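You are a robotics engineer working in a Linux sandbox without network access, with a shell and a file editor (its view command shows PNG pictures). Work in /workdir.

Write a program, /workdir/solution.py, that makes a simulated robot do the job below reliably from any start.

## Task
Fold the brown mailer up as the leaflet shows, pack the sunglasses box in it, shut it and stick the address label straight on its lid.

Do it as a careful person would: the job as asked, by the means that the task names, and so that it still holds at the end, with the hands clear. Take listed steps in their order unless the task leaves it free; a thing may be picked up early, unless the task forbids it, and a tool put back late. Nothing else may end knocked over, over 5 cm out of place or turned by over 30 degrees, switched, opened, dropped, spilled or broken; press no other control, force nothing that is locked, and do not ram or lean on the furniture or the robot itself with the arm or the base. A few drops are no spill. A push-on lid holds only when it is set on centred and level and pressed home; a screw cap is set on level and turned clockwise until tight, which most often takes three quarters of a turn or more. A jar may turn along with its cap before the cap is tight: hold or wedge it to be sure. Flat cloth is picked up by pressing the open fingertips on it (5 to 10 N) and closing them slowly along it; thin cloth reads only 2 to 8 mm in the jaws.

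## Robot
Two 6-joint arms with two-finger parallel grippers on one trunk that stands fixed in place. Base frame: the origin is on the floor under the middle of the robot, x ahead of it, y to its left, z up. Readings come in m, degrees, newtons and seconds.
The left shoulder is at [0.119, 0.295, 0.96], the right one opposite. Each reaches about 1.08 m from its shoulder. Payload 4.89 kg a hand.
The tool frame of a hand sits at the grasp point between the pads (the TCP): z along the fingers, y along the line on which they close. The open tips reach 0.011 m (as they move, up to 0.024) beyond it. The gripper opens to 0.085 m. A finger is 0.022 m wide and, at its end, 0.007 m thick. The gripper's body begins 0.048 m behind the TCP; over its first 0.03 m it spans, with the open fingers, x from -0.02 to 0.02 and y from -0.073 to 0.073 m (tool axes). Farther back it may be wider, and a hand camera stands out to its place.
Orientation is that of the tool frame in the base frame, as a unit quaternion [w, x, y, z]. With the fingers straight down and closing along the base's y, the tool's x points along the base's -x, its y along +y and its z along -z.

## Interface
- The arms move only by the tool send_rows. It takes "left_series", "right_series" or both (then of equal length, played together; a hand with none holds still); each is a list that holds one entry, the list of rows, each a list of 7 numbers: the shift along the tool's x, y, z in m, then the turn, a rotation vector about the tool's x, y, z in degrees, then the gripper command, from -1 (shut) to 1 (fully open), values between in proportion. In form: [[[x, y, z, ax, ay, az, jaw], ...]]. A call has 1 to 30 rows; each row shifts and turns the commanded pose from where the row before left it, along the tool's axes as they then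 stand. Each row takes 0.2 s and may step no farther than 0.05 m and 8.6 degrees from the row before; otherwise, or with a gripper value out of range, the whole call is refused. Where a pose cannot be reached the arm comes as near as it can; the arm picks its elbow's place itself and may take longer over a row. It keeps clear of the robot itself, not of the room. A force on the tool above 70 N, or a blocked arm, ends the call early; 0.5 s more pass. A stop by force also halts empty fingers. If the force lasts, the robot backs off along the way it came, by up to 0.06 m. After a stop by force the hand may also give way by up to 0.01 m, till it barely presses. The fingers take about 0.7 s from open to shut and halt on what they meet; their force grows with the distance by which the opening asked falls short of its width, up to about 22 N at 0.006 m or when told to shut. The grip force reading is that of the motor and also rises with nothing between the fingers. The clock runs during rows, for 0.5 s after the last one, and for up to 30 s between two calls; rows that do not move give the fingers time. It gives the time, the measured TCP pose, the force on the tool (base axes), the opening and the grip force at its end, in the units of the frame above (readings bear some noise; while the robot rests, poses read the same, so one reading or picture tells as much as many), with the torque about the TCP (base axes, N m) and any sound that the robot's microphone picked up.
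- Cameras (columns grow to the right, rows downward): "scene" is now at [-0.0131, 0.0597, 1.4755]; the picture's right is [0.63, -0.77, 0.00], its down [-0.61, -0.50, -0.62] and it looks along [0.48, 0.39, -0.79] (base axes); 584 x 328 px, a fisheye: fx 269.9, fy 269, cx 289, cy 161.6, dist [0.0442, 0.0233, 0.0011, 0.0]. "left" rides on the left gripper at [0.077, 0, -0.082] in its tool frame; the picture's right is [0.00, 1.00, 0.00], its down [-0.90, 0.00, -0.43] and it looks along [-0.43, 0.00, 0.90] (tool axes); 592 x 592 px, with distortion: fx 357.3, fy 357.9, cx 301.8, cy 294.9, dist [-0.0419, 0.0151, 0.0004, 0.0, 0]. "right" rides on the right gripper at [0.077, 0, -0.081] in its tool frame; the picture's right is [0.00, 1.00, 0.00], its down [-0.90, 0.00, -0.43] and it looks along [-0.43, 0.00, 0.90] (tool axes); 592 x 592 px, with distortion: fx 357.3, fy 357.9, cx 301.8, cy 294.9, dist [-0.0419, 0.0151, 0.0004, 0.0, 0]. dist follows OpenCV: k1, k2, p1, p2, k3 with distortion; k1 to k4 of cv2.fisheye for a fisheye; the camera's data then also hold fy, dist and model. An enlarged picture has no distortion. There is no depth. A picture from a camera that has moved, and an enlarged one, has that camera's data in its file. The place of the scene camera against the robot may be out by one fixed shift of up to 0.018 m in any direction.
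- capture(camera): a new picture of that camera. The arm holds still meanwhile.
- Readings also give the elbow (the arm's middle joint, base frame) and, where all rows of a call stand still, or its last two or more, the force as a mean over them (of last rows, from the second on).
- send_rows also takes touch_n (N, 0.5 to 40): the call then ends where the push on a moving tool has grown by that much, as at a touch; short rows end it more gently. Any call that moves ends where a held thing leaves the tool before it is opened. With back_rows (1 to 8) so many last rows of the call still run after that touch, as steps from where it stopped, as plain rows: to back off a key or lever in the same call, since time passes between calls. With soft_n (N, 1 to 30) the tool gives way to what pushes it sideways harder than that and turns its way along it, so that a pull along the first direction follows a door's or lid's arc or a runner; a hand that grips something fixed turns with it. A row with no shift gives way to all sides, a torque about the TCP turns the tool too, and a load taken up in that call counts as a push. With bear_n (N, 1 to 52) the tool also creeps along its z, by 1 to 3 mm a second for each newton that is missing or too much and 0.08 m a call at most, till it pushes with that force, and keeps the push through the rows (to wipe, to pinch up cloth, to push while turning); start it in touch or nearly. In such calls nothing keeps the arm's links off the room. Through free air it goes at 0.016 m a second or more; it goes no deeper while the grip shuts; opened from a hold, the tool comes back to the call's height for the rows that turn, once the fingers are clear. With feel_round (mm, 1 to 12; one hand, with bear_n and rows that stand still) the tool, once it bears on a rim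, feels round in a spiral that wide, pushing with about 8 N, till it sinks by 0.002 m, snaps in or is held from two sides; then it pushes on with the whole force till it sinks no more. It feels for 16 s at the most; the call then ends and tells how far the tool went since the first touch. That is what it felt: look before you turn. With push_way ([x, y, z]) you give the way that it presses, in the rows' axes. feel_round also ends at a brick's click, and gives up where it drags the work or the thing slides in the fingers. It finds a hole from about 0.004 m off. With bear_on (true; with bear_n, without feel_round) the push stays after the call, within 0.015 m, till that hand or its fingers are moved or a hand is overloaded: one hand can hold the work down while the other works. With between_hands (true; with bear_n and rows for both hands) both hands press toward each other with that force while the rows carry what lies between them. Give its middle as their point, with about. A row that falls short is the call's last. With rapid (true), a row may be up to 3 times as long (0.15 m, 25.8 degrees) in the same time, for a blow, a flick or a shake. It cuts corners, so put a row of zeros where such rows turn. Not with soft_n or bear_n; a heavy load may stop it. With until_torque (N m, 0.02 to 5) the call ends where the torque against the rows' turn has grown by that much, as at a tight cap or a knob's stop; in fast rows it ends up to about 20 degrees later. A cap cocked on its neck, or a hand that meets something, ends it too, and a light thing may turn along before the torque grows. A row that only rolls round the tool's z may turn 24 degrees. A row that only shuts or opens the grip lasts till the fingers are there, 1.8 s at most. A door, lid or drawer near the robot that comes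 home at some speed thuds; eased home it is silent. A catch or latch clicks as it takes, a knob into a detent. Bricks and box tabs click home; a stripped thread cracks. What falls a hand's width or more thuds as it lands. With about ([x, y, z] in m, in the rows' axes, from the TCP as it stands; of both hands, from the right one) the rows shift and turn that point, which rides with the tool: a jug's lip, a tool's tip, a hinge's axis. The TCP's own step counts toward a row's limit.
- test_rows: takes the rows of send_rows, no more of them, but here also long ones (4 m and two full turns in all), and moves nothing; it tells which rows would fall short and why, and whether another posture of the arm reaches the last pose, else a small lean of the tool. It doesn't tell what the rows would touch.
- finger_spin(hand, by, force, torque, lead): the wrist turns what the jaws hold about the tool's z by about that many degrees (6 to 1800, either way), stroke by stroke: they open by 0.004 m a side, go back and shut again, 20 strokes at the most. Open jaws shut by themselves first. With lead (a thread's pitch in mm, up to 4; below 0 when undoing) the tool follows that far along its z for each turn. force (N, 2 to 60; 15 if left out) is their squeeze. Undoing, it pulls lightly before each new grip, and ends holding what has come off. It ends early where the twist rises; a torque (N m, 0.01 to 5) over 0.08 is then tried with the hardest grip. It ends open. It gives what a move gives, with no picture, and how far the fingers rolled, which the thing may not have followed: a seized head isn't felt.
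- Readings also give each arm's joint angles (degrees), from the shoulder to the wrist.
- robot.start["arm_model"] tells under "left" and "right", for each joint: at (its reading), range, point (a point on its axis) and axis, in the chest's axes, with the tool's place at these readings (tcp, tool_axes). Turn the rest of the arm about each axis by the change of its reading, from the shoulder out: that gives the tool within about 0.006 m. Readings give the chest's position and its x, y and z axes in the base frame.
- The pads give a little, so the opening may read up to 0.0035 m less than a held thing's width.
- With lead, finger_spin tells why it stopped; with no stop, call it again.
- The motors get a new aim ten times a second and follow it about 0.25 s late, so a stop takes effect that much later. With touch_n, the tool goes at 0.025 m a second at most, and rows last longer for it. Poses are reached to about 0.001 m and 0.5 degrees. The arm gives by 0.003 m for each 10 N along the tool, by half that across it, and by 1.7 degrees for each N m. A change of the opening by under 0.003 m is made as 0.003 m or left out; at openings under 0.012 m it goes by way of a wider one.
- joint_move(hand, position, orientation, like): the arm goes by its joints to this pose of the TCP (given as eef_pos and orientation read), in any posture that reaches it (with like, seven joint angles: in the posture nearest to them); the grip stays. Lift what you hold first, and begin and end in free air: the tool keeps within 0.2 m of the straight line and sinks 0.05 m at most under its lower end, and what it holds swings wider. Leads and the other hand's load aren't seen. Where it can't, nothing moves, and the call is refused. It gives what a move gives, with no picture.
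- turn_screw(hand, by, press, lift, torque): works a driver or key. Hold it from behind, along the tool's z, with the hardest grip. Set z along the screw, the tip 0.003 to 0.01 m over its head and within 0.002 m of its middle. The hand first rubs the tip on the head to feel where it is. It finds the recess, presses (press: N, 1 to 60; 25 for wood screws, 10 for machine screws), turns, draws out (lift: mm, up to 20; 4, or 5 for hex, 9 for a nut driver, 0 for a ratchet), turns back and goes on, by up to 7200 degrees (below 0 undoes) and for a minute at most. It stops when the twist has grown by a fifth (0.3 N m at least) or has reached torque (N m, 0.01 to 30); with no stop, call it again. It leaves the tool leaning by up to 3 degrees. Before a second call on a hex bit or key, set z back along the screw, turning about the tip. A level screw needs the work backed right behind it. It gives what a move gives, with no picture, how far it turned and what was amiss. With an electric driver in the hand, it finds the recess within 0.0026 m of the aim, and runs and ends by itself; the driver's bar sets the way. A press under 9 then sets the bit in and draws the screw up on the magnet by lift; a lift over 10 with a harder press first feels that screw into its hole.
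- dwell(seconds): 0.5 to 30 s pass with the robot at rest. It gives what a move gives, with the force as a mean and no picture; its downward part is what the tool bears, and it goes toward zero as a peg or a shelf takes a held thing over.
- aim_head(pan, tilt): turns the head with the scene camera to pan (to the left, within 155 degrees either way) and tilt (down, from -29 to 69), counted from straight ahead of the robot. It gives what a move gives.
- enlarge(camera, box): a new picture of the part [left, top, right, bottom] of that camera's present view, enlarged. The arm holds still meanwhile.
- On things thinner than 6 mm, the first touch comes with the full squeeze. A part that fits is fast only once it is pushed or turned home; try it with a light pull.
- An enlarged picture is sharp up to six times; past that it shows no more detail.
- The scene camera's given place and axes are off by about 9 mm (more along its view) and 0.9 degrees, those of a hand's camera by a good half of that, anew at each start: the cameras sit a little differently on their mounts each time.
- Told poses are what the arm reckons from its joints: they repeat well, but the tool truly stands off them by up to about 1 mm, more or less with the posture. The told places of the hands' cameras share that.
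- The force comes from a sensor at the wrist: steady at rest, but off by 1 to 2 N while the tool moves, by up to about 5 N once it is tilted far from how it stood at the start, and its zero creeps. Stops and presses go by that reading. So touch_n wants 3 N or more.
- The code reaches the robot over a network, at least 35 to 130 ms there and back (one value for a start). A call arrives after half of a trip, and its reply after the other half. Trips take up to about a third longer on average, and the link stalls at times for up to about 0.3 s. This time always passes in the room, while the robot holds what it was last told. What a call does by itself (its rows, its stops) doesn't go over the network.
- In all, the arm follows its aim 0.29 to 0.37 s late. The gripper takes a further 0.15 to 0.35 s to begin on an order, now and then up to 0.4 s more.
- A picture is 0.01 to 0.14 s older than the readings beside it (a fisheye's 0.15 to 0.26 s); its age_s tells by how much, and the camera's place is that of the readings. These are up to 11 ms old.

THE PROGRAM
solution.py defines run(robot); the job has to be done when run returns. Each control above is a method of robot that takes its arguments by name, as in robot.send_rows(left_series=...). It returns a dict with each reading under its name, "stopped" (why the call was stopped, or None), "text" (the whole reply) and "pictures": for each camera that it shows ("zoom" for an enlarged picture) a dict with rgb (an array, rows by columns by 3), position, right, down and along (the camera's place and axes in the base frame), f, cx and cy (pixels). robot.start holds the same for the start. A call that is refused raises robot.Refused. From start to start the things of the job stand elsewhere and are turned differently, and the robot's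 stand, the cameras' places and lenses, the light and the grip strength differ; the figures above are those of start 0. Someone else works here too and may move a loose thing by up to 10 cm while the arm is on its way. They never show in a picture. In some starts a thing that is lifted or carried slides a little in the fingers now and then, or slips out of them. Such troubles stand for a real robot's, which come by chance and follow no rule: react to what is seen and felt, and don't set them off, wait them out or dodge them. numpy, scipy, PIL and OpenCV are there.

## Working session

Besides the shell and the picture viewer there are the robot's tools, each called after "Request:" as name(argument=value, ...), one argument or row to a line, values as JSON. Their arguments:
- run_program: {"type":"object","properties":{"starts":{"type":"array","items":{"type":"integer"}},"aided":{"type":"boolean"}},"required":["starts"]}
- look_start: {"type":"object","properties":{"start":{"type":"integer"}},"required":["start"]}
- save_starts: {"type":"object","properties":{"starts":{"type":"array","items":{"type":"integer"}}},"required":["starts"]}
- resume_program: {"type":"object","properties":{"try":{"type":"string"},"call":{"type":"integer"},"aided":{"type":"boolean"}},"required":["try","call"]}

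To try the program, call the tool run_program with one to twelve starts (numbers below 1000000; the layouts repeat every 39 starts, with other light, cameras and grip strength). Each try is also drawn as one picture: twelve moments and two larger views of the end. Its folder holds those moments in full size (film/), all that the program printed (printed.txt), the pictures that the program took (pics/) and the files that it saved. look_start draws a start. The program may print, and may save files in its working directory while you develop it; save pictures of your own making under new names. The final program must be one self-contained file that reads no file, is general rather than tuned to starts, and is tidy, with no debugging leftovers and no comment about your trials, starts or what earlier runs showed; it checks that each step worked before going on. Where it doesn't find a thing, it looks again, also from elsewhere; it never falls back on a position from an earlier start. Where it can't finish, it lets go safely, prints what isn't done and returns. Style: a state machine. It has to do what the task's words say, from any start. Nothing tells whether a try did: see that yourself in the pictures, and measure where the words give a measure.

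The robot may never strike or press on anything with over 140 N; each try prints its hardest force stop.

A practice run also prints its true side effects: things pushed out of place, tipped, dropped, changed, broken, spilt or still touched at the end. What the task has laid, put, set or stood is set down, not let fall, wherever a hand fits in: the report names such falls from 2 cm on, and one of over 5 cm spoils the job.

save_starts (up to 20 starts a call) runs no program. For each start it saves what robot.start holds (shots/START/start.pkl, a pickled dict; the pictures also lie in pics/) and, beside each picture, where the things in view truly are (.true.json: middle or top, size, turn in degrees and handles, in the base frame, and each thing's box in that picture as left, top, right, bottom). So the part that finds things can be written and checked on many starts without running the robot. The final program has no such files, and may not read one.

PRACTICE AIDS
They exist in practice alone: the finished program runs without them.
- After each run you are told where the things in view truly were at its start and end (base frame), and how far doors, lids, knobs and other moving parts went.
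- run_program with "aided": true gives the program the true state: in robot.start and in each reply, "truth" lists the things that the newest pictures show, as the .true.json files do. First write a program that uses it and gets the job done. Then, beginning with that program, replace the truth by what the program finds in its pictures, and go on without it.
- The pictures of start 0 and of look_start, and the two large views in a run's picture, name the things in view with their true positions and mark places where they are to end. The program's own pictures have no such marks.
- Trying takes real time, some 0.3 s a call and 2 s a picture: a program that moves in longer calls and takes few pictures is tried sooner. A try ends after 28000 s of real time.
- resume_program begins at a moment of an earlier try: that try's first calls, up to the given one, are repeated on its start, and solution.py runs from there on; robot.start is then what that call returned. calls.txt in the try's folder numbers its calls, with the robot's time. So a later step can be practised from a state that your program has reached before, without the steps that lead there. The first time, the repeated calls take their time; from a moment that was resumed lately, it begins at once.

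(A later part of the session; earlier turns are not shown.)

```bash
cd /workdir && wc -l src/*.py && ls dev
```

```text
  184 src/a_geometry.py
  242 src/b_hand.py
  467 src/c_vision.py
  974 src/d_job.py
 1867 total
build.py
cam.py
card.py
data.py
dry.py
dry2.py
ed.py
fake_eyes.py
go.sh
hook.py
kin.py
lay.py
layouts.py
lg.py
lg.sh
lg2.sh
lib0.py
lib1.py
lib2.py
mont.py
opt.py
pinopt.py
plan.py
replay.py
replay2.py
search.py
shots.py
st.py
steps.py
tb.pkl
tbl.py
tbl2.py
vis.py
```

```bash
cd /workdir && sed -n 1,700p src/d_job.py
```

```text
# ---------------------------------------------------------------- paths of the fingers

def pushing(crease, flat, upright, radius, angles, pose):
    """Waypoints that push a flap round its crease; it points along flat at 0 degrees and along upright at 90."""
    waypoints = []
    for angle in angles:
        now = pose(angle) if callable(pose) else pose
        along, face = flat * cosd(angle) + upright * sind(angle), upright * cosd(angle) - flat * sind(angle)
        depth = CARD / 2 + abs(face @ tool_axes(now)[:, :2]) @ (11, 7)
        waypoints.append((crease + along * radius - face * depth, now))
    return waypoints


def raising(crease, flat, size, overlap, angles, pose):
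    """Waypoints that carry a flap's free edge on the fingers' side, then push with their tips once it is steeper."""
    waypoints = []
    for angle in angles:
        now = pose(angle) if callable(pose) else pose
        across, closing, forward = tool_axes(now).T
        along, face = flat * cosd(angle) + UP * sind(angle), UP * cosd(angle) - flat * sind(angle)
        if forward @ face < 0:
            edge = crease + along * size - face * (CARD / 2 + 7 * abs(closing @ face))
            waypoints.append((edge - 11 * np.sign(across @ face) * across + forward * overlap, now))
        else:
            waypoints += pushing(crease, flat, UP, size - overlap, [angle], now)
    return waypoints


def sloping(angle):
    """The way along a sheet that rises toward the front at this angle."""
    return np.array([0, -cosd(angle), sind(angle)])


def label_pose(slope, skew):
    """Jaws that hold such a sheet by its faces, the wrist swung to the left in its plane by skew."""
    forward = sind(skew) * U - cosd(skew) * sloping(slope)
    across = cosd(skew) * U + sind(skew) * sloping(slope)
    return attitude_of(np.c_[across, np.cross(forward, across), forward], 0)


def astride_tuck(lid, tuck, reach):
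    """A point on the outside of the lid near its front edge, and one on the outside of the tuck flap."""
    def along(angle):
        return np.array([0, -sind(angle), cosd(angle)])

    corner = np.array([0, 59, 64.2]) + 114.9 * along(lid)
    return (corner - 30 * along(lid) + CARD / 2 * along(lid - 90),
            corner + reach * along(lid + tuck) + CARD / 2 * along(lid + tuck - 90))


# ---------------------------------------------------------------- the job

# Working places in the bench frame, whose origin is the table's front right corner.
OVERHANG_PLACE = (-464, 35)
SIDE_PLACE = (-485, 101)
PACKING_PLACE = (-444, 165)
PICKING_ZONES = {'left': ((-215, 55), (-160, 95)), 'right': ((-225, 55), (-215, 95))}
BLANK_ROOM = -217

FIRST_STATE = 'survey'
STAGING = {**dict.fromkeys(('lift_back', 'raise_back', 'raise_front'), 'align'),
           **dict.fromkeys(('fold_ears', 'raise_side', 'roll_side', 'crease_tuck', 'fold_wing'), 'present_side'),
           **dict.fromkeys(('fetch_box', 'square_wings'), 'face_front')}
TASKS = (('folding the mailer', 'fetch_box'), ('packing the sunglasses box', 'square_wings'), ('shutting the mailer', 'peel_label'),
         ('sticking the label on', 'done'))
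VIEWPOINTS = ((-85, 470), (0, 520), (85, 470))
SQUARE_ENOUGH = 3
RAISED = 13
LONGEST_SLIDE = 130
UPRIGHT = 86
GENTLE_GRIP = 2.5
GRIP_DEPTH = 14
LABEL_PLACE = np.array([15.0, 1.5, 65.0])
PINCH_SIDEWAYS = -35.0


class Job:
    """The state machine.  Each state is a method that does one step, checks it and names the next state.

    A state that meets trouble leads to recover, from there to the state that lays the mailer ready, and back.
    """

    def __init__(self, robot):
        self.rig = Rig(robot)
        self.eyes = Eyes(self.rig)
        self.near = self.far = self.bench = self.free = None
        self.mailer = self.station = self.box = self.feeder = None
        self.folds = dict.fromkeys(CREASES, 0)
        self.step, self.side = FIRST_STATE, 0
        self.pinch = self.load = self.skew = None

    def work(self):
        state, visits = FIRST_STATE, Counter()
        while state != 'done':
            visits[state, self.side] += 1
            if visits[state, self.side] > (8 if state == 'recover' else 5):
                return self.give_up(visits)
            if state != 'recover' and state not in STAGING.values():
                self.step = state
            try:
                state = getattr(self, state)()
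            except (Trouble, self.rig.robot.Refused) as trouble:
                print(f'{state}: {trouble}')
                state = 'recover'
        print('The mailer is folded, packed, shut and labelled.')

    def staged(self, step):
        """Go on to a step by way of the state that lays the mailer ready for it."""
        self.step = step
        return STAGING.get(step, step)

    # -- trouble

    def free_hands(self):
        """Let go of the mailer and back away from it; the sunglasses box or the label stays in the hand."""
        if self.load == 'box' and self.near.squeeze < GENTLE_GRIP / 2:
            self.load = None
        for hand in (self.far, self.near):
            hand.lead_with()
            hand.resync()
            hand.carrying = False
            if hand is self.near and self.pinch is not None:
                self.rig.frame = self.mailer
                self.let_go()
            if hand.tip[2] < 250:
                if (hand.width > 1 or not hand.pinning) and not (self.load and hand is self.near):
                    hand.grip(min(FULL_GAP, hand.gap + 14), wait=0.4)
                hand.withdraw(200)

    def recover(self):
        """Free the hands, find the things again and take the interrupted step up anew."""
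        if self.step == 'survey':
            for hand in self.rig.hands:
                hand.resync()
                hand.fly((self.rig.frame.into(hand.shoulder + (340, 0, 80)), attitude(hand.pose[0] - self.rig.frame.yaw)))
            return 'survey'
        self.free_hands()
        self.stand_off()
        if self.load:
            return 'pack' if self.load == 'box' else 'stick_label'
        side = self.side
        doubtful = {'lift_back': ['back'], 'raise_back': ['back'], 'raise_front': ['back', 'front'], 'shut': ['lid', 'tuck'],
                    'crease_tuck': ['tuck'], 'fold_wing': [('wing', side)],
                    'raise_side': [('outer', side), ('top', side)], 'roll_side': [('outer', side), ('top', side), ('inner', side)]}
        self.seek(self.mailer.centre, lambda: self.measure(*doubtful.get(self.step, ())))
        if self.step in ('make_room', 'fetch_box', 'pick_box', 'pack'):
            if self.step == 'pack' and self.packed():
                return self.staged('square_wings')
            self.box = self.seek(self.box.centre, lambda: self.eyes.find_box(self.eyes.around(self.bench.out(WORK_AREA)), self.bench))
            return self.staged('make_room' if self.step == 'make_room' else 'fetch_box')
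        if self.step in ('peel_label', 'stick_label'):
            self.feeder = self.seek(self.feeder.centre, lambda: self.eyes.feeder(self.feeder))
            return 'peel_label'
        if self.step == 'shut':
            return self.staged('square_wings')
        if self.step == 'lift_back' and self.folds['back'] > RAISED:
            return self.staged('raise_back')
        if self.step == 'roll_side' and self.folds['top', side] < 20:
            return self.staged('raise_side')
        return self.staged(self.step)

    def give_up(self, visits):
        reached = {state for state, _ in visits}
        print('Not done:', ', '.join(task for task, following in TASKS if following not in reached))
        if self.bench is None:
            return
        try:
            self.free_hands()
            if self.load == 'box':
                hand, self.rig.frame = self.near, self.bench
                place = np.array([*PICKING_ZONES[hand.name][0], 0])
                hand.fly(hand.above(280), (place + UP * 280, attitude(hand.easiest(0, 180))), (place + UP * 60,))
                hand.feel((place + UP * 5,))
                hand.grip(FULL_GAP, wait=0.6)
                hand.withdraw(200)
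        except (Trouble, self.rig.robot.Refused) as trouble:
            print(f'The hands could not be cleared: {trouble}')

    # -- looking

    def place_mailer(self, frame):
        self.mailer = self.rig.frame = frame

    def measure(self, *doubtful):
        """Measure the mailer's place and creases afresh; tell how far off it was."""
        names = [hand.name for hand in self.rig.hands if not hand.pinning] + ['scene']
        frame, self.folds = self.eyes.mailer(self.mailer, self.folds, doubtful, names)
        distance, turn = self.mailer.offset(frame)
        self.place_mailer(frame)
        return distance + 3 * turn

    def look(self, *doubtful):
        """Measure in the middle of a step, which cannot go on if the mailer has moved far."""
        if self.measure(*doubtful) > 30:
            raise Trouble('the mailer has moved')

    def displaced(self):
        distance, turn = self.mailer.offset(self.station)
        return distance > 22 or turn > 7

    def hover(self, hand, *waypoints, anywhere=False):
        """Fly to a place over the mailer and look from there, following it if it has been moved."""
        for _ in range(4):
            hand.fly(*waypoints)
            still = self.measure() < 15
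            if not anywhere and self.displaced():
                break
            if still:
                return
            waypoints = hand.above(self.height() + 20), (at_height(waypoints[-1][0], self.height() + 20),), waypoints[-1]
        raise Trouble('the mailer has been moved')

    def height(self):
        """A height at which the fingertips pass over all of the mailer and the things beside it."""
        return max(130, mailer_plates(self.folds)[..., 2].max() + 20)

    def hold_down(self, hand, place, pose, force=30):
        hand.lead_with()
        self.hover(hand, (place + wristward(pose) * 130, pose, 0))
        hand.pin(place, pose, force=force)
        self.look()

    def stand_off(self):
        """Take the far hand out of the way, to where it sees the mailer; only the left one has room to swing out."""
        hand, self.rig.frame, target = self.far, self.mailer, UP * 40
        if self.bench:
            target = self.mailer.into(self.bench.out((*SIDE_PLACE, 40)))
        toward = bearing(self.mailer.into(hand.shoulder) - target) - (24 if hand.side < 0 else 0)
        hand.fly(hand.above(200), hand.sighting(target, 660, attitude(toward, 40, toward)), step=45)

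    def sight(self, place, swing, distance):
        """Bring the near hand's camera over a place in the base frame."""
        hand, target = self.near, self.rig.frame.into(place)
        home = bearing(self.rig.frame.into(hand.shoulder) - target)
        hand.fly(hand.above(300), hand.sighting(target, distance, attitude(home + swing, 8, home)), step=45)

    def seek(self, place, find):
        """Look at a place from one side after another, keeping clear of the wall, until a thing is found."""
        x, y, _ = self.bench.into(place)
        for swing, distance in VIEWPOINTS[1:] + VIEWPOINTS[:1]:
            self.sight(self.bench.out((min(x, -340), max(y, 100), 40)), swing, distance)
            try:
                return find()
            except Lost as lost:
                print(f'{lost}; looking again')
        raise Trouble('looking from other sides did not help')

    def survey(self):
        """Find the blank, calibrate the cameras on it, then find the table's corner and the other things."""
        self.place_mailer(self.eyes.find_blank())
        self.near, self.far = sorted(self.rig.hands, key=lambda hand: length(hand.shoulder - self.mailer.centre))
        self.stand_off()
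        blank, views = self.mailer.out(BLANK), []
        for viewpoint in VIEWPOINTS:
            self.sight(self.mailer.out(V * 70), *viewpoint)
            views += self.eyes.around(blank, 300, (self.near.name, 'scene'))
        views += self.eyes.around(blank, 200, [self.far.name])
        self.place_mailer(self.eyes.calibrate(views, self.mailer))
        self.bench = bench = self.eyes.bench(views, self.mailer)

        def find_things():
            fresh = self.eyes.around(bench.out(WORK_AREA), 50)
            views.extend(fresh)
            return self.eyes.find_box(fresh, bench), self.eyes.find_feeder(fresh, bench)

        self.box, self.feeder = self.seek(bench.centre, find_things)
        known = [*self.mailer.out(BLANK[:, 0]), self.box.out(BOX[0, 0] * 1.15), self.feeder.out(FEEDER_BERTH)]
        self.free = FreeMap(bench, views, known)
        self.stand_off()
        return 'make_room'

    # -- laying the blank ready

    def over_box(self, waypoint):
        """Fly to a waypoint that depends on the box's top and look; tell whether the box is where it was thought."""
        hand, self.rig.frame = self.near, self.bench
        hand.lead_with()
        place, pose, gap = waypoint(self.box_top())
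        past_mailer = at_height(0.3 * hand.tip + 0.7 * place, max(place[2], self.height() + 20))
        hand.fly(hand.above(self.height() + 20), (past_mailer, pose, gap), (place,))
        before, self.box = self.box, self.eyes.box(self.box)
        return before.offset(self.box)[0] < 12

    def box_top(self):
        return self.bench.into(self.box.out(UP * BOX_SIZE[2]))

    def shove_box(self, shift):
        """Slide the sunglasses box over the table under a fingertip, unless it is found to have been moved."""
        hand = self.near
        pose = last_pose = attitude(300, 33, 205) if hand.side > 0 else attitude(240, 20, 225)
        if hand.side < 0 and self.folds['back'] > RAISED:
            pose, last_pose = attitude(240, 12, 225), attitude(240)
        if self.over_box(lambda top: (top + wristward(pose) * max(200, self.height()), pose, 0)):
            hand.land(self.box_top(), pose, height=30, force=4)
            hand.press(9)
            hand.press(9, (hand.tip + at_height(shift, 0) * 1.1, last_pose), step=8)
            hand.withdraw(235)
            self.box = self.eyes.box(Frame(self.box.centre + self.bench.axes @ at_height(shift, 0), self.box.yaw))

    def make_room(self):
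        """Get the sunglasses box out of the blank's way."""
        left, front, _ = self.bench.into(self.box.out(BOX[0, 0])).min(axis=0)
        if left > BLANK_ROOM - 5:
            return self.staged('lift_back')
        self.shove_box((BLANK_ROOM + 12 - left, max(0, 24 - front)))
        return 'make_room'

    def align(self):
        """Turn and slide the blank until its front wall sticks out over the table's edge."""
        self.station = goal = self.bench.moved(*OVERHANG_PLACE)
        self.rig.frame, raised = self.mailer, self.folds['back'] > RAISED
        for _ in range(30):
            distance, turn = self.mailer.offset(goal)
            if distance < 6 and turn < SQUARE_ENOUGH:
                return self.step
            if raised:
                turn, place = wrap(goal.yaw - self.mailer.yaw) * (distance < 20 and turn >= SQUARE_ENOUGH), goal.centre
< truncated lines 319-383 >
...pose) * 150, helper_pose, 0))
        hand.fly((under + way * 30 + UP * 120,), (under + way * 40,))
        helper.fly((seesaw + UP * 15,))
        self.look()
        helper.move((seesaw - UP * 13,), step=4, wait=0.4)
        hand.move((under,), step=12)
        helper.move((seesaw + UP * 7,), step=2)
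        helper.fly((seesaw + UP * 30,))
        helper.pin(np.array([0, 25, CARD]), helper_pose, height=35)
        hand.move(*lifting(9, 68), step=15, wait=0.4)
        hand.fly(*lifting(68, 18), step=25)
        hand.fly((hand.tip + way * 40,))
        helper.withdraw(100)
        self.folds['back'] = 24
        self.look('back')
        if self.folds['back'] < RAISED:
            raise Trouble('the back wall did not come up')
        return 'raise_back'

    def raise_back(self):
        """Fold the back wall far over, so that it springs back to upright."""
        hand, helper, side = self.near, self.far, self.near.side
        crease = np.array([30 * side, 59, CARD / 2])

        def pose(angle):
            return attitude(270, np.interp(angle, (30, 70), (20, 14)), np.interp(angle, (60, 120), (90, 90 - 50 * side)))

        def by_tuck(*angles):
            return raising(crease, V, 237, 22, arc(*angles, step=6), pose)

        def by_wall(radius, *angles):
            return pushing(crease, V, UP, radius, arc(*angles), pose)

        self.hold_down(helper, np.array([-203 * side, 0, CARD]), attitude(270, 16, 270 - 48 * side))
        start = min(self.folds['back'] - 12, 70)
        place, first_pose = by_tuck(start, start)[0]
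        hand.lead_with()
        if hand.tip[1] < 200:
            hand.fly(hand.above(280), (at_height(place + V * 60, 280), first_pose, 0), (place + V * 60,))
        else:
            hand.fly((hand.tip + V * 30,))
        hand.fly((place + V * 10, first_pose))
        for _ in range(3):
            hand.move(*by_tuck(start, 125), *by_wall(120, 135, 135), *by_wall(48, 135, 135), step=20, wait=0.4)
            for _ in range(2):
                hand.move(*by_wall(48, 135, 166), step=6, wait=8)
                hand.move(*by_wall(48, 166, 125), step=10)
            start = 66
            hand.move(*by_wall(215, 125, 125), *by_tuck(125, start), step=25, wait=0.6)
            self.folds.update({'back': 96, ('back ear', -1): -40, ('back ear', 1): -40})
            self.look('back')
            if self.folds['back'] >= UPRIGHT:
                break
        before_lid = min(0, 237 * cosd(self.folds['back']) + 25)
        hand.fly((hand.tip + (0, 15, 70),), ((side * 30, 100, 290),), ((side * 30, before_lid, 275), attitude(270, 10, 270)))
        if self.folds['back'] > UPRIGHT + 3:
            hand.move(((side * 30, before_lid, 215),), ((side * 30, 58, 215),), step=15, wait=0.6)
            hand.fly(((side * 30, -15, 215),), ((side * 60, -20, 275),))
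            self.folds['back'] = 88
        helper.withdraw()
        self.look('back')
        if not UPRIGHT - 6 < self.folds['back'] < UPRIGHT + 7:
            raise Trouble('the back wall does not stay upright')
        return 'raise_front'

    def raise_front(self):
        hand, helper, side = self.far, self.near, self.near.side
        outward = 270 - 16 * side

        def pose(angle):
            return attitude(outward + 180, np.interp(angle, (20, 80), (32, 40)), outward)

        def folding(*angles):
            return raising(np.array([-45 * side, -59, CARD / 2]), -V, 63, 16, arc(*angles, step=10), pose)

        start = np.clip(self.folds['front'] - 12, 0, 55)
        under = folding(start, start)[0][0] - UP * 8
        hand.lead_with()
        hand.fly((under + (-60 * side, -40, 170), pose(start), 0))
        self.hold_down(helper, np.array([65 * side, 33, CARD]), attitude(270, 23, 270 + 38 * side), force=38)
        hand.fly((under + (0, -25, 60),), (under - V * 25,), (under,))
        hand.move(*folding(start, 137), step=10, wait=8)
        hand.move(*folding(137, 100, 137), step=10, wait=8)
        hand.move(*folding(137, 55), step=12, wait=0.6)
        hand.fly((hand.tip + (0, -40, 100),))
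        helper.withdraw()
        self.folds['front'] = 78
        self.look('front')
        self.stand_off()
        if self.folds['front'] < 66:
            raise Trouble('the front wall does not stay up')
        self.side = -side
        return self.staged('fold_ears')

    # -- holding and turning the mailer

    def take_hold(self):
        """Pinch the front wall with the near hand, away from the side that is to be worked on."""
        hand = self.near
        spot, pose = np.array([-self.side * 48, -59, 29.0]), sided(self.side, 0, 14, 0)
        beside, free = spot + self.side * 8 * U, max(self.folds['inner', side] for side in SIDES) < 80
        hand.lead_with()
        self.hover(hand, hand.above(150), (beside + (0, -45, 110), pose, 44 if free else 32), anywhere=True)
        hand.fly((beside + (0, -6, 52),))
        self.look()
        astride = beside - V * (11 if free else 2)
        if hand.feel((astride + UP * 42,), (astride,), force=8):
            raise Trouble('the fingers met the front wall from above')
        hand.move((beside, pose, 14), (spot,), grip=6, wait=0.4)
        hand.grip(0)
        if not 1.2 < hand.width < 6:
            raise Trouble('the front wall is not between the fingers')
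        self.pinch, self.folds['front'] = pose, 90
        if self.mailer.offset(self.station)[0] > 22:
            self.carry(Frame(self.station.centre, self.mailer.yaw))

    def let_go(self):
        hand, spot, self.pinch = self.near, self.near.tip, None
        hand.move((spot + UP,))
        hand.grip(14, wait=0.4)
        hand.fly((spot + (self.side * 8, 0, 1),), (spot + (self.side * 8, -2, 1), None, 28), (spot + (self.side * 8, -4, 52),),
                 (spot + (self.side * 8, -45, 110),), grip=7)

    def carry(self, goal, way=0, detour=0):
        """Slide the held mailer to a new frame, turning it the given way round."""
        hand, start = self.near, self.mailer
        spot, pose, camera = hand.tip, self.pinch, hand.pose[0]
        turn = wrap(goal.yaw - start.yaw)
        turn += 360 * way if turn * way < -30 else 0
        waypoints = []
        for part in np.linspace(0, 1, 25)[1:]:
            swing = turned(UP * turn * part)
            aside = self.bench.axes @ U * detour * np.sin(np.pi * part ** 2) * (abs(turn) > 90)
            centre = start.into(start.centre + (goal.centre - start.centre) * part ** 2 + aside)
            waypoints.append((centre + swing @ spot, np.r_[pose[0] + turn * part, swing[:2, :2] @ pose[1:]]))
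        hand.carrying = True
        try:
            hand.move(*waypoints, step=20, turn=6)
        finally:
            hand.carrying, turn = False, hand.pose[0] - camera
            self.place_mailer(start.moved(*(hand.tip - turned(UP * turn) @ spot)[:2], turn))
            self.station = self.mailer

    def present_side(self):
        """Turn the mailer so that one side faces the far arm, and hold it down."""
        side, place = self.side, self.bench.out((*SIDE_PLACE, 0))
        second = side == self.near.side
        yaw = bearing(self.far.shoulder - place) - (90 - 90 * side) - 3 + (14 if second and side < 0 else 0)
        self.take_hold()
        self.carry(Frame(place, yaw), way=side * second, detour=30 * side * second)
        self.near.press(15, bear_on=True)
        self.look()
        return self.step

    # -- one side

    def fold_ears(self):
        side, hand = self.side, self.far

        def back_pose(angle):
            return sided(side, *(np.interp(angle, (-55, 10, 50, 130), values) for values in
                                 ((250, 260, 270, 255), (44, 46, 44, 30), (160, 176, 195, 258))))

        hand.lead_with()
        for name, end, pose in (('back ear', 1, back_pose), ('front ear', -1, sided(side, 265, 26, 195))):
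            def folding(*angles):
                return pushing(np.array([side * 95, end * 59, 33]), side * U, -end * V, 42, arc(*angles, step=14), pose)

            place, first_pose = folding(-68, -68)[0]
            hand.fly((place + wristward(first_pose) * 130, first_pose, 0))
            self.look()
            hand.fly((place,))
            hand.move(*folding(-68, 160), step=14, wait=3)
            hand.fly(*folding(160, 60), (folding(60, 60)[0][0] + (side * 50, 0, 80),), step=20)
            self.folds[name, side] = 90
        self.look(('front ear', side), ('back ear', side))
        if min(self.folds['front ear', side], self.folds['back ear', side]) < 60:
            raise Trouble('an ear does not stay folded in')
        return 'raise_side'

    def raise_side(self):
        """Lift the side flap against the ears and break the crease at the top of the wall."""
        side, hand = self.side, self.far
        pose = sided(side, 180, 35, 192)
        lifting = raising(np.array([side * 98.3, -15, CARD / 2]), side * U, 132, 18, arc(0, 90), pose)
        under = lifting[0][0] - UP * 12
        hand.fly((under + (side * 35, 0, 140), pose, 0))
        self.look()
        hand.fly((under + side * 35 * U,), (under,))
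        hand.move(*lifting, step=12, wait=0.4)
        hand.move(*[((side * u, -15, z),) for u, z in ((90, 104), (80, 100), (70, 94), (62, 85), (58, 77))], step=8, wait=1)
        hand.fly(*[((side * u, -15, z),) for u, z in ((70, 100), (100, 115), (200, 115))], step=20)
        self.folds.update({('outer', side): 48, ('top', side): 36})
        self.look(('outer', side))
        if self.folds['outer', side] < 25:
            raise Trouble('the side wall did not come up')
        return 'roll_side'

    def roll_side(self):
        """Straddle the wall, roll the inner wall down over the ears and press its tabs home."""
        side, hand = self.side, self.far

        def outer_finger(u, z, lean, gap):
            return (side * u, -12, z), sided(side, 270, lean, 180) - (0, 0, 7), gap

        def through(*places):
            return [outer_finger(*place) for place in places]

        self.rig.sounds.clear()
        hand.lead_with(attitude(270), side * U)
        hand.fly(*through((215, 110, 30, 55), (215, 90, 50, 55), (190, 35, 55, 55)))
        hand.move(*through((160, 45, 55, 55), (130, 55, 55, 55), (102, 55, 48, 55), (101, 55, 25, 55), (101, 56, 0, 56),
                           (101, 48, 0, 55)), step=8, turn=5, wait=0.4)
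        if hand.force[2] > 15:
            raise Trouble('the inner wall jams on the ears')
        hand.move(*through((101, 35, 0, 47), (101, 26, 0, 38), (101, 22, 0, 30), (101, 22, 0, 24), (101, 23, 0, 18),
                           (101, 24, 0, 12)), step=2.5, grip=2.5, wait=0.6)
        hand.lead_with()
        self.folds.update({(name, side): 90 for name in ('outer', 'top', 'inner', 'front ear', 'back ear')}, front=90, back=90)
        for force in (18, 24, 30):
            hand.move(outer_finger(95, 24, 0, 2), wait=1)
            hand.grip(28, wait=0.6)
            hand.fly(((side * 95, -12, 85),))
            self.look(('outer', side))
            if self.folds['outer', side] < 70:
                raise Trouble('the side wall springs open')
            hand.fly(((side * 94.5, -5, 76), None, 0))
            hand.feel(((side * 94.5, -5, 55),))
            hand.press(force)
            hand.fly(((side * 95, -12, 80),))
            if 'click' in self.rig.sounds:
                break
            hand.fly((None, None, 36), outer_finger(95, 24, 0, 36), step=12)
        else:
            raise Trouble('the tabs did not click home')
        hand.withdraw()
        return 'crease_tuck' if side == self.near.side else 'fold_wing'

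    def crease_tuck(self):
        side, hand = self.side, self.far

        def on_tuck(u, angle, gap):
            lean = np.interp(u, (60, 130), (90, 78))
            return (side * u, 59 - 33 * sind(angle), 179 + 33 * cosd(angle)), sided(side, 180 - angle, lean, 180), gap

        hand.lead_with()
        hand.fly(((side * 220, 20, 230), sided(side, 180, 50, 180), 50))
        self.look('tuck')
        if self.folds['tuck'] > 35:
            return 'fold_wing'
        start = self.folds['tuck']
        hand.fly(on_tuck(130, start, 50), on_tuck(60, start, 50))
        hand.grip(0)
        if not 1.2 < hand.width < 6:
            raise Trouble('the tuck flap is not between the fingers')
        hand.move(*[on_tuck(60, angle, 0) for angle in arc(start, 98)], turn=6, wait=0.6)
        hand.move(*[on_tuck(60, angle, 0) for angle in arc(98, 60)], turn=6)
        hand.grip(36)
        hand.fly(on_tuck(130, 60, 36), ((side * 220, 20, 220), sided(side, 180, 60, 180)))
        self.folds['tuck'] = 50
        self.look('tuck')
        if self.folds['tuck'] < 30:
            raise Trouble('the tuck flap does not stay bent')
        return 'fold_wing'

    def fold_wing(self):
        """Sweep the wing forward with one finger and squeeze it against the lid, so that it stays square."""
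        side, hand = self.side, self.far
        pose = sided(side, 180, 55, 180)

        def folding(*angles):
            waypoints = []
            for angle in arc(*angles):
                radius = np.interp(angle, (90, 130), (46, 42))
                u = 87.3 + np.interp(angle, (0, 60), (0, 6.3)) + radius * cosd(angle) + 1.5 * sind(angle)
                v = 59 - radius * sind(angle) + 1.5 * cosd(angle) + np.interp(angle, (0, 45, 80, 100), (13.5, 7, 7, 0))
                waypoints.append(((side * u, v, 116), pose, np.interp(angle, (105, 125), (50, 61.5 - v))))
            return waypoints

        hand.lead_with(pose, -V)
        hand.fly(((side * 215, 40, 170), pose, 50), ((side * 200, 90, 150),))
        self.look()
        hand.fly(((side * 133, 90, 116),))
        hand.move(*folding(0, 90, 160), step=8, grip=5, wait=5)
        hand.move(*folding(160, 70), step=8, grip=5, wait=0.6)
        hand.fly(((side * 200, 30, 150),))
        self.folds['wing', side] = 92
        self.look(('wing', side))
        if self.folds['wing', side] < 82:
            print('the wing springs back; folding it again')
            return 'fold_wing'
        self.stand_off()
        if side == self.near.side:
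            return self.staged('fetch_box')
        self.let_go()
        self.side = -side
        return self.staged('fold_ears')

    # -- packing and shutting

    def face_front(self):
        """Turn the mailer's front toward the near arm, unless it stands so or its lid already hangs over it."""
        place = self.bench.out((*PACKING_PLACE, 0))
        goal = Frame(place, bearing(self.near.shoulder - place) + 90)
        if self.pinch is None:
            if max(self.mailer.offset(goal)) < 6 or self.folds['lid'] > 6:
                return self.step
            self.take_hold()
        self.near.move((self.near.tip + UP / 2,))
        self.carry(goal, way=-self.side)
        self.let_go()
        self.look()
        return self.step

    def way_to_zone(self):
        place = self.box_top()[:2]
        return np.clip(place, *PICKING_ZONES[self.near.name]) - place
```

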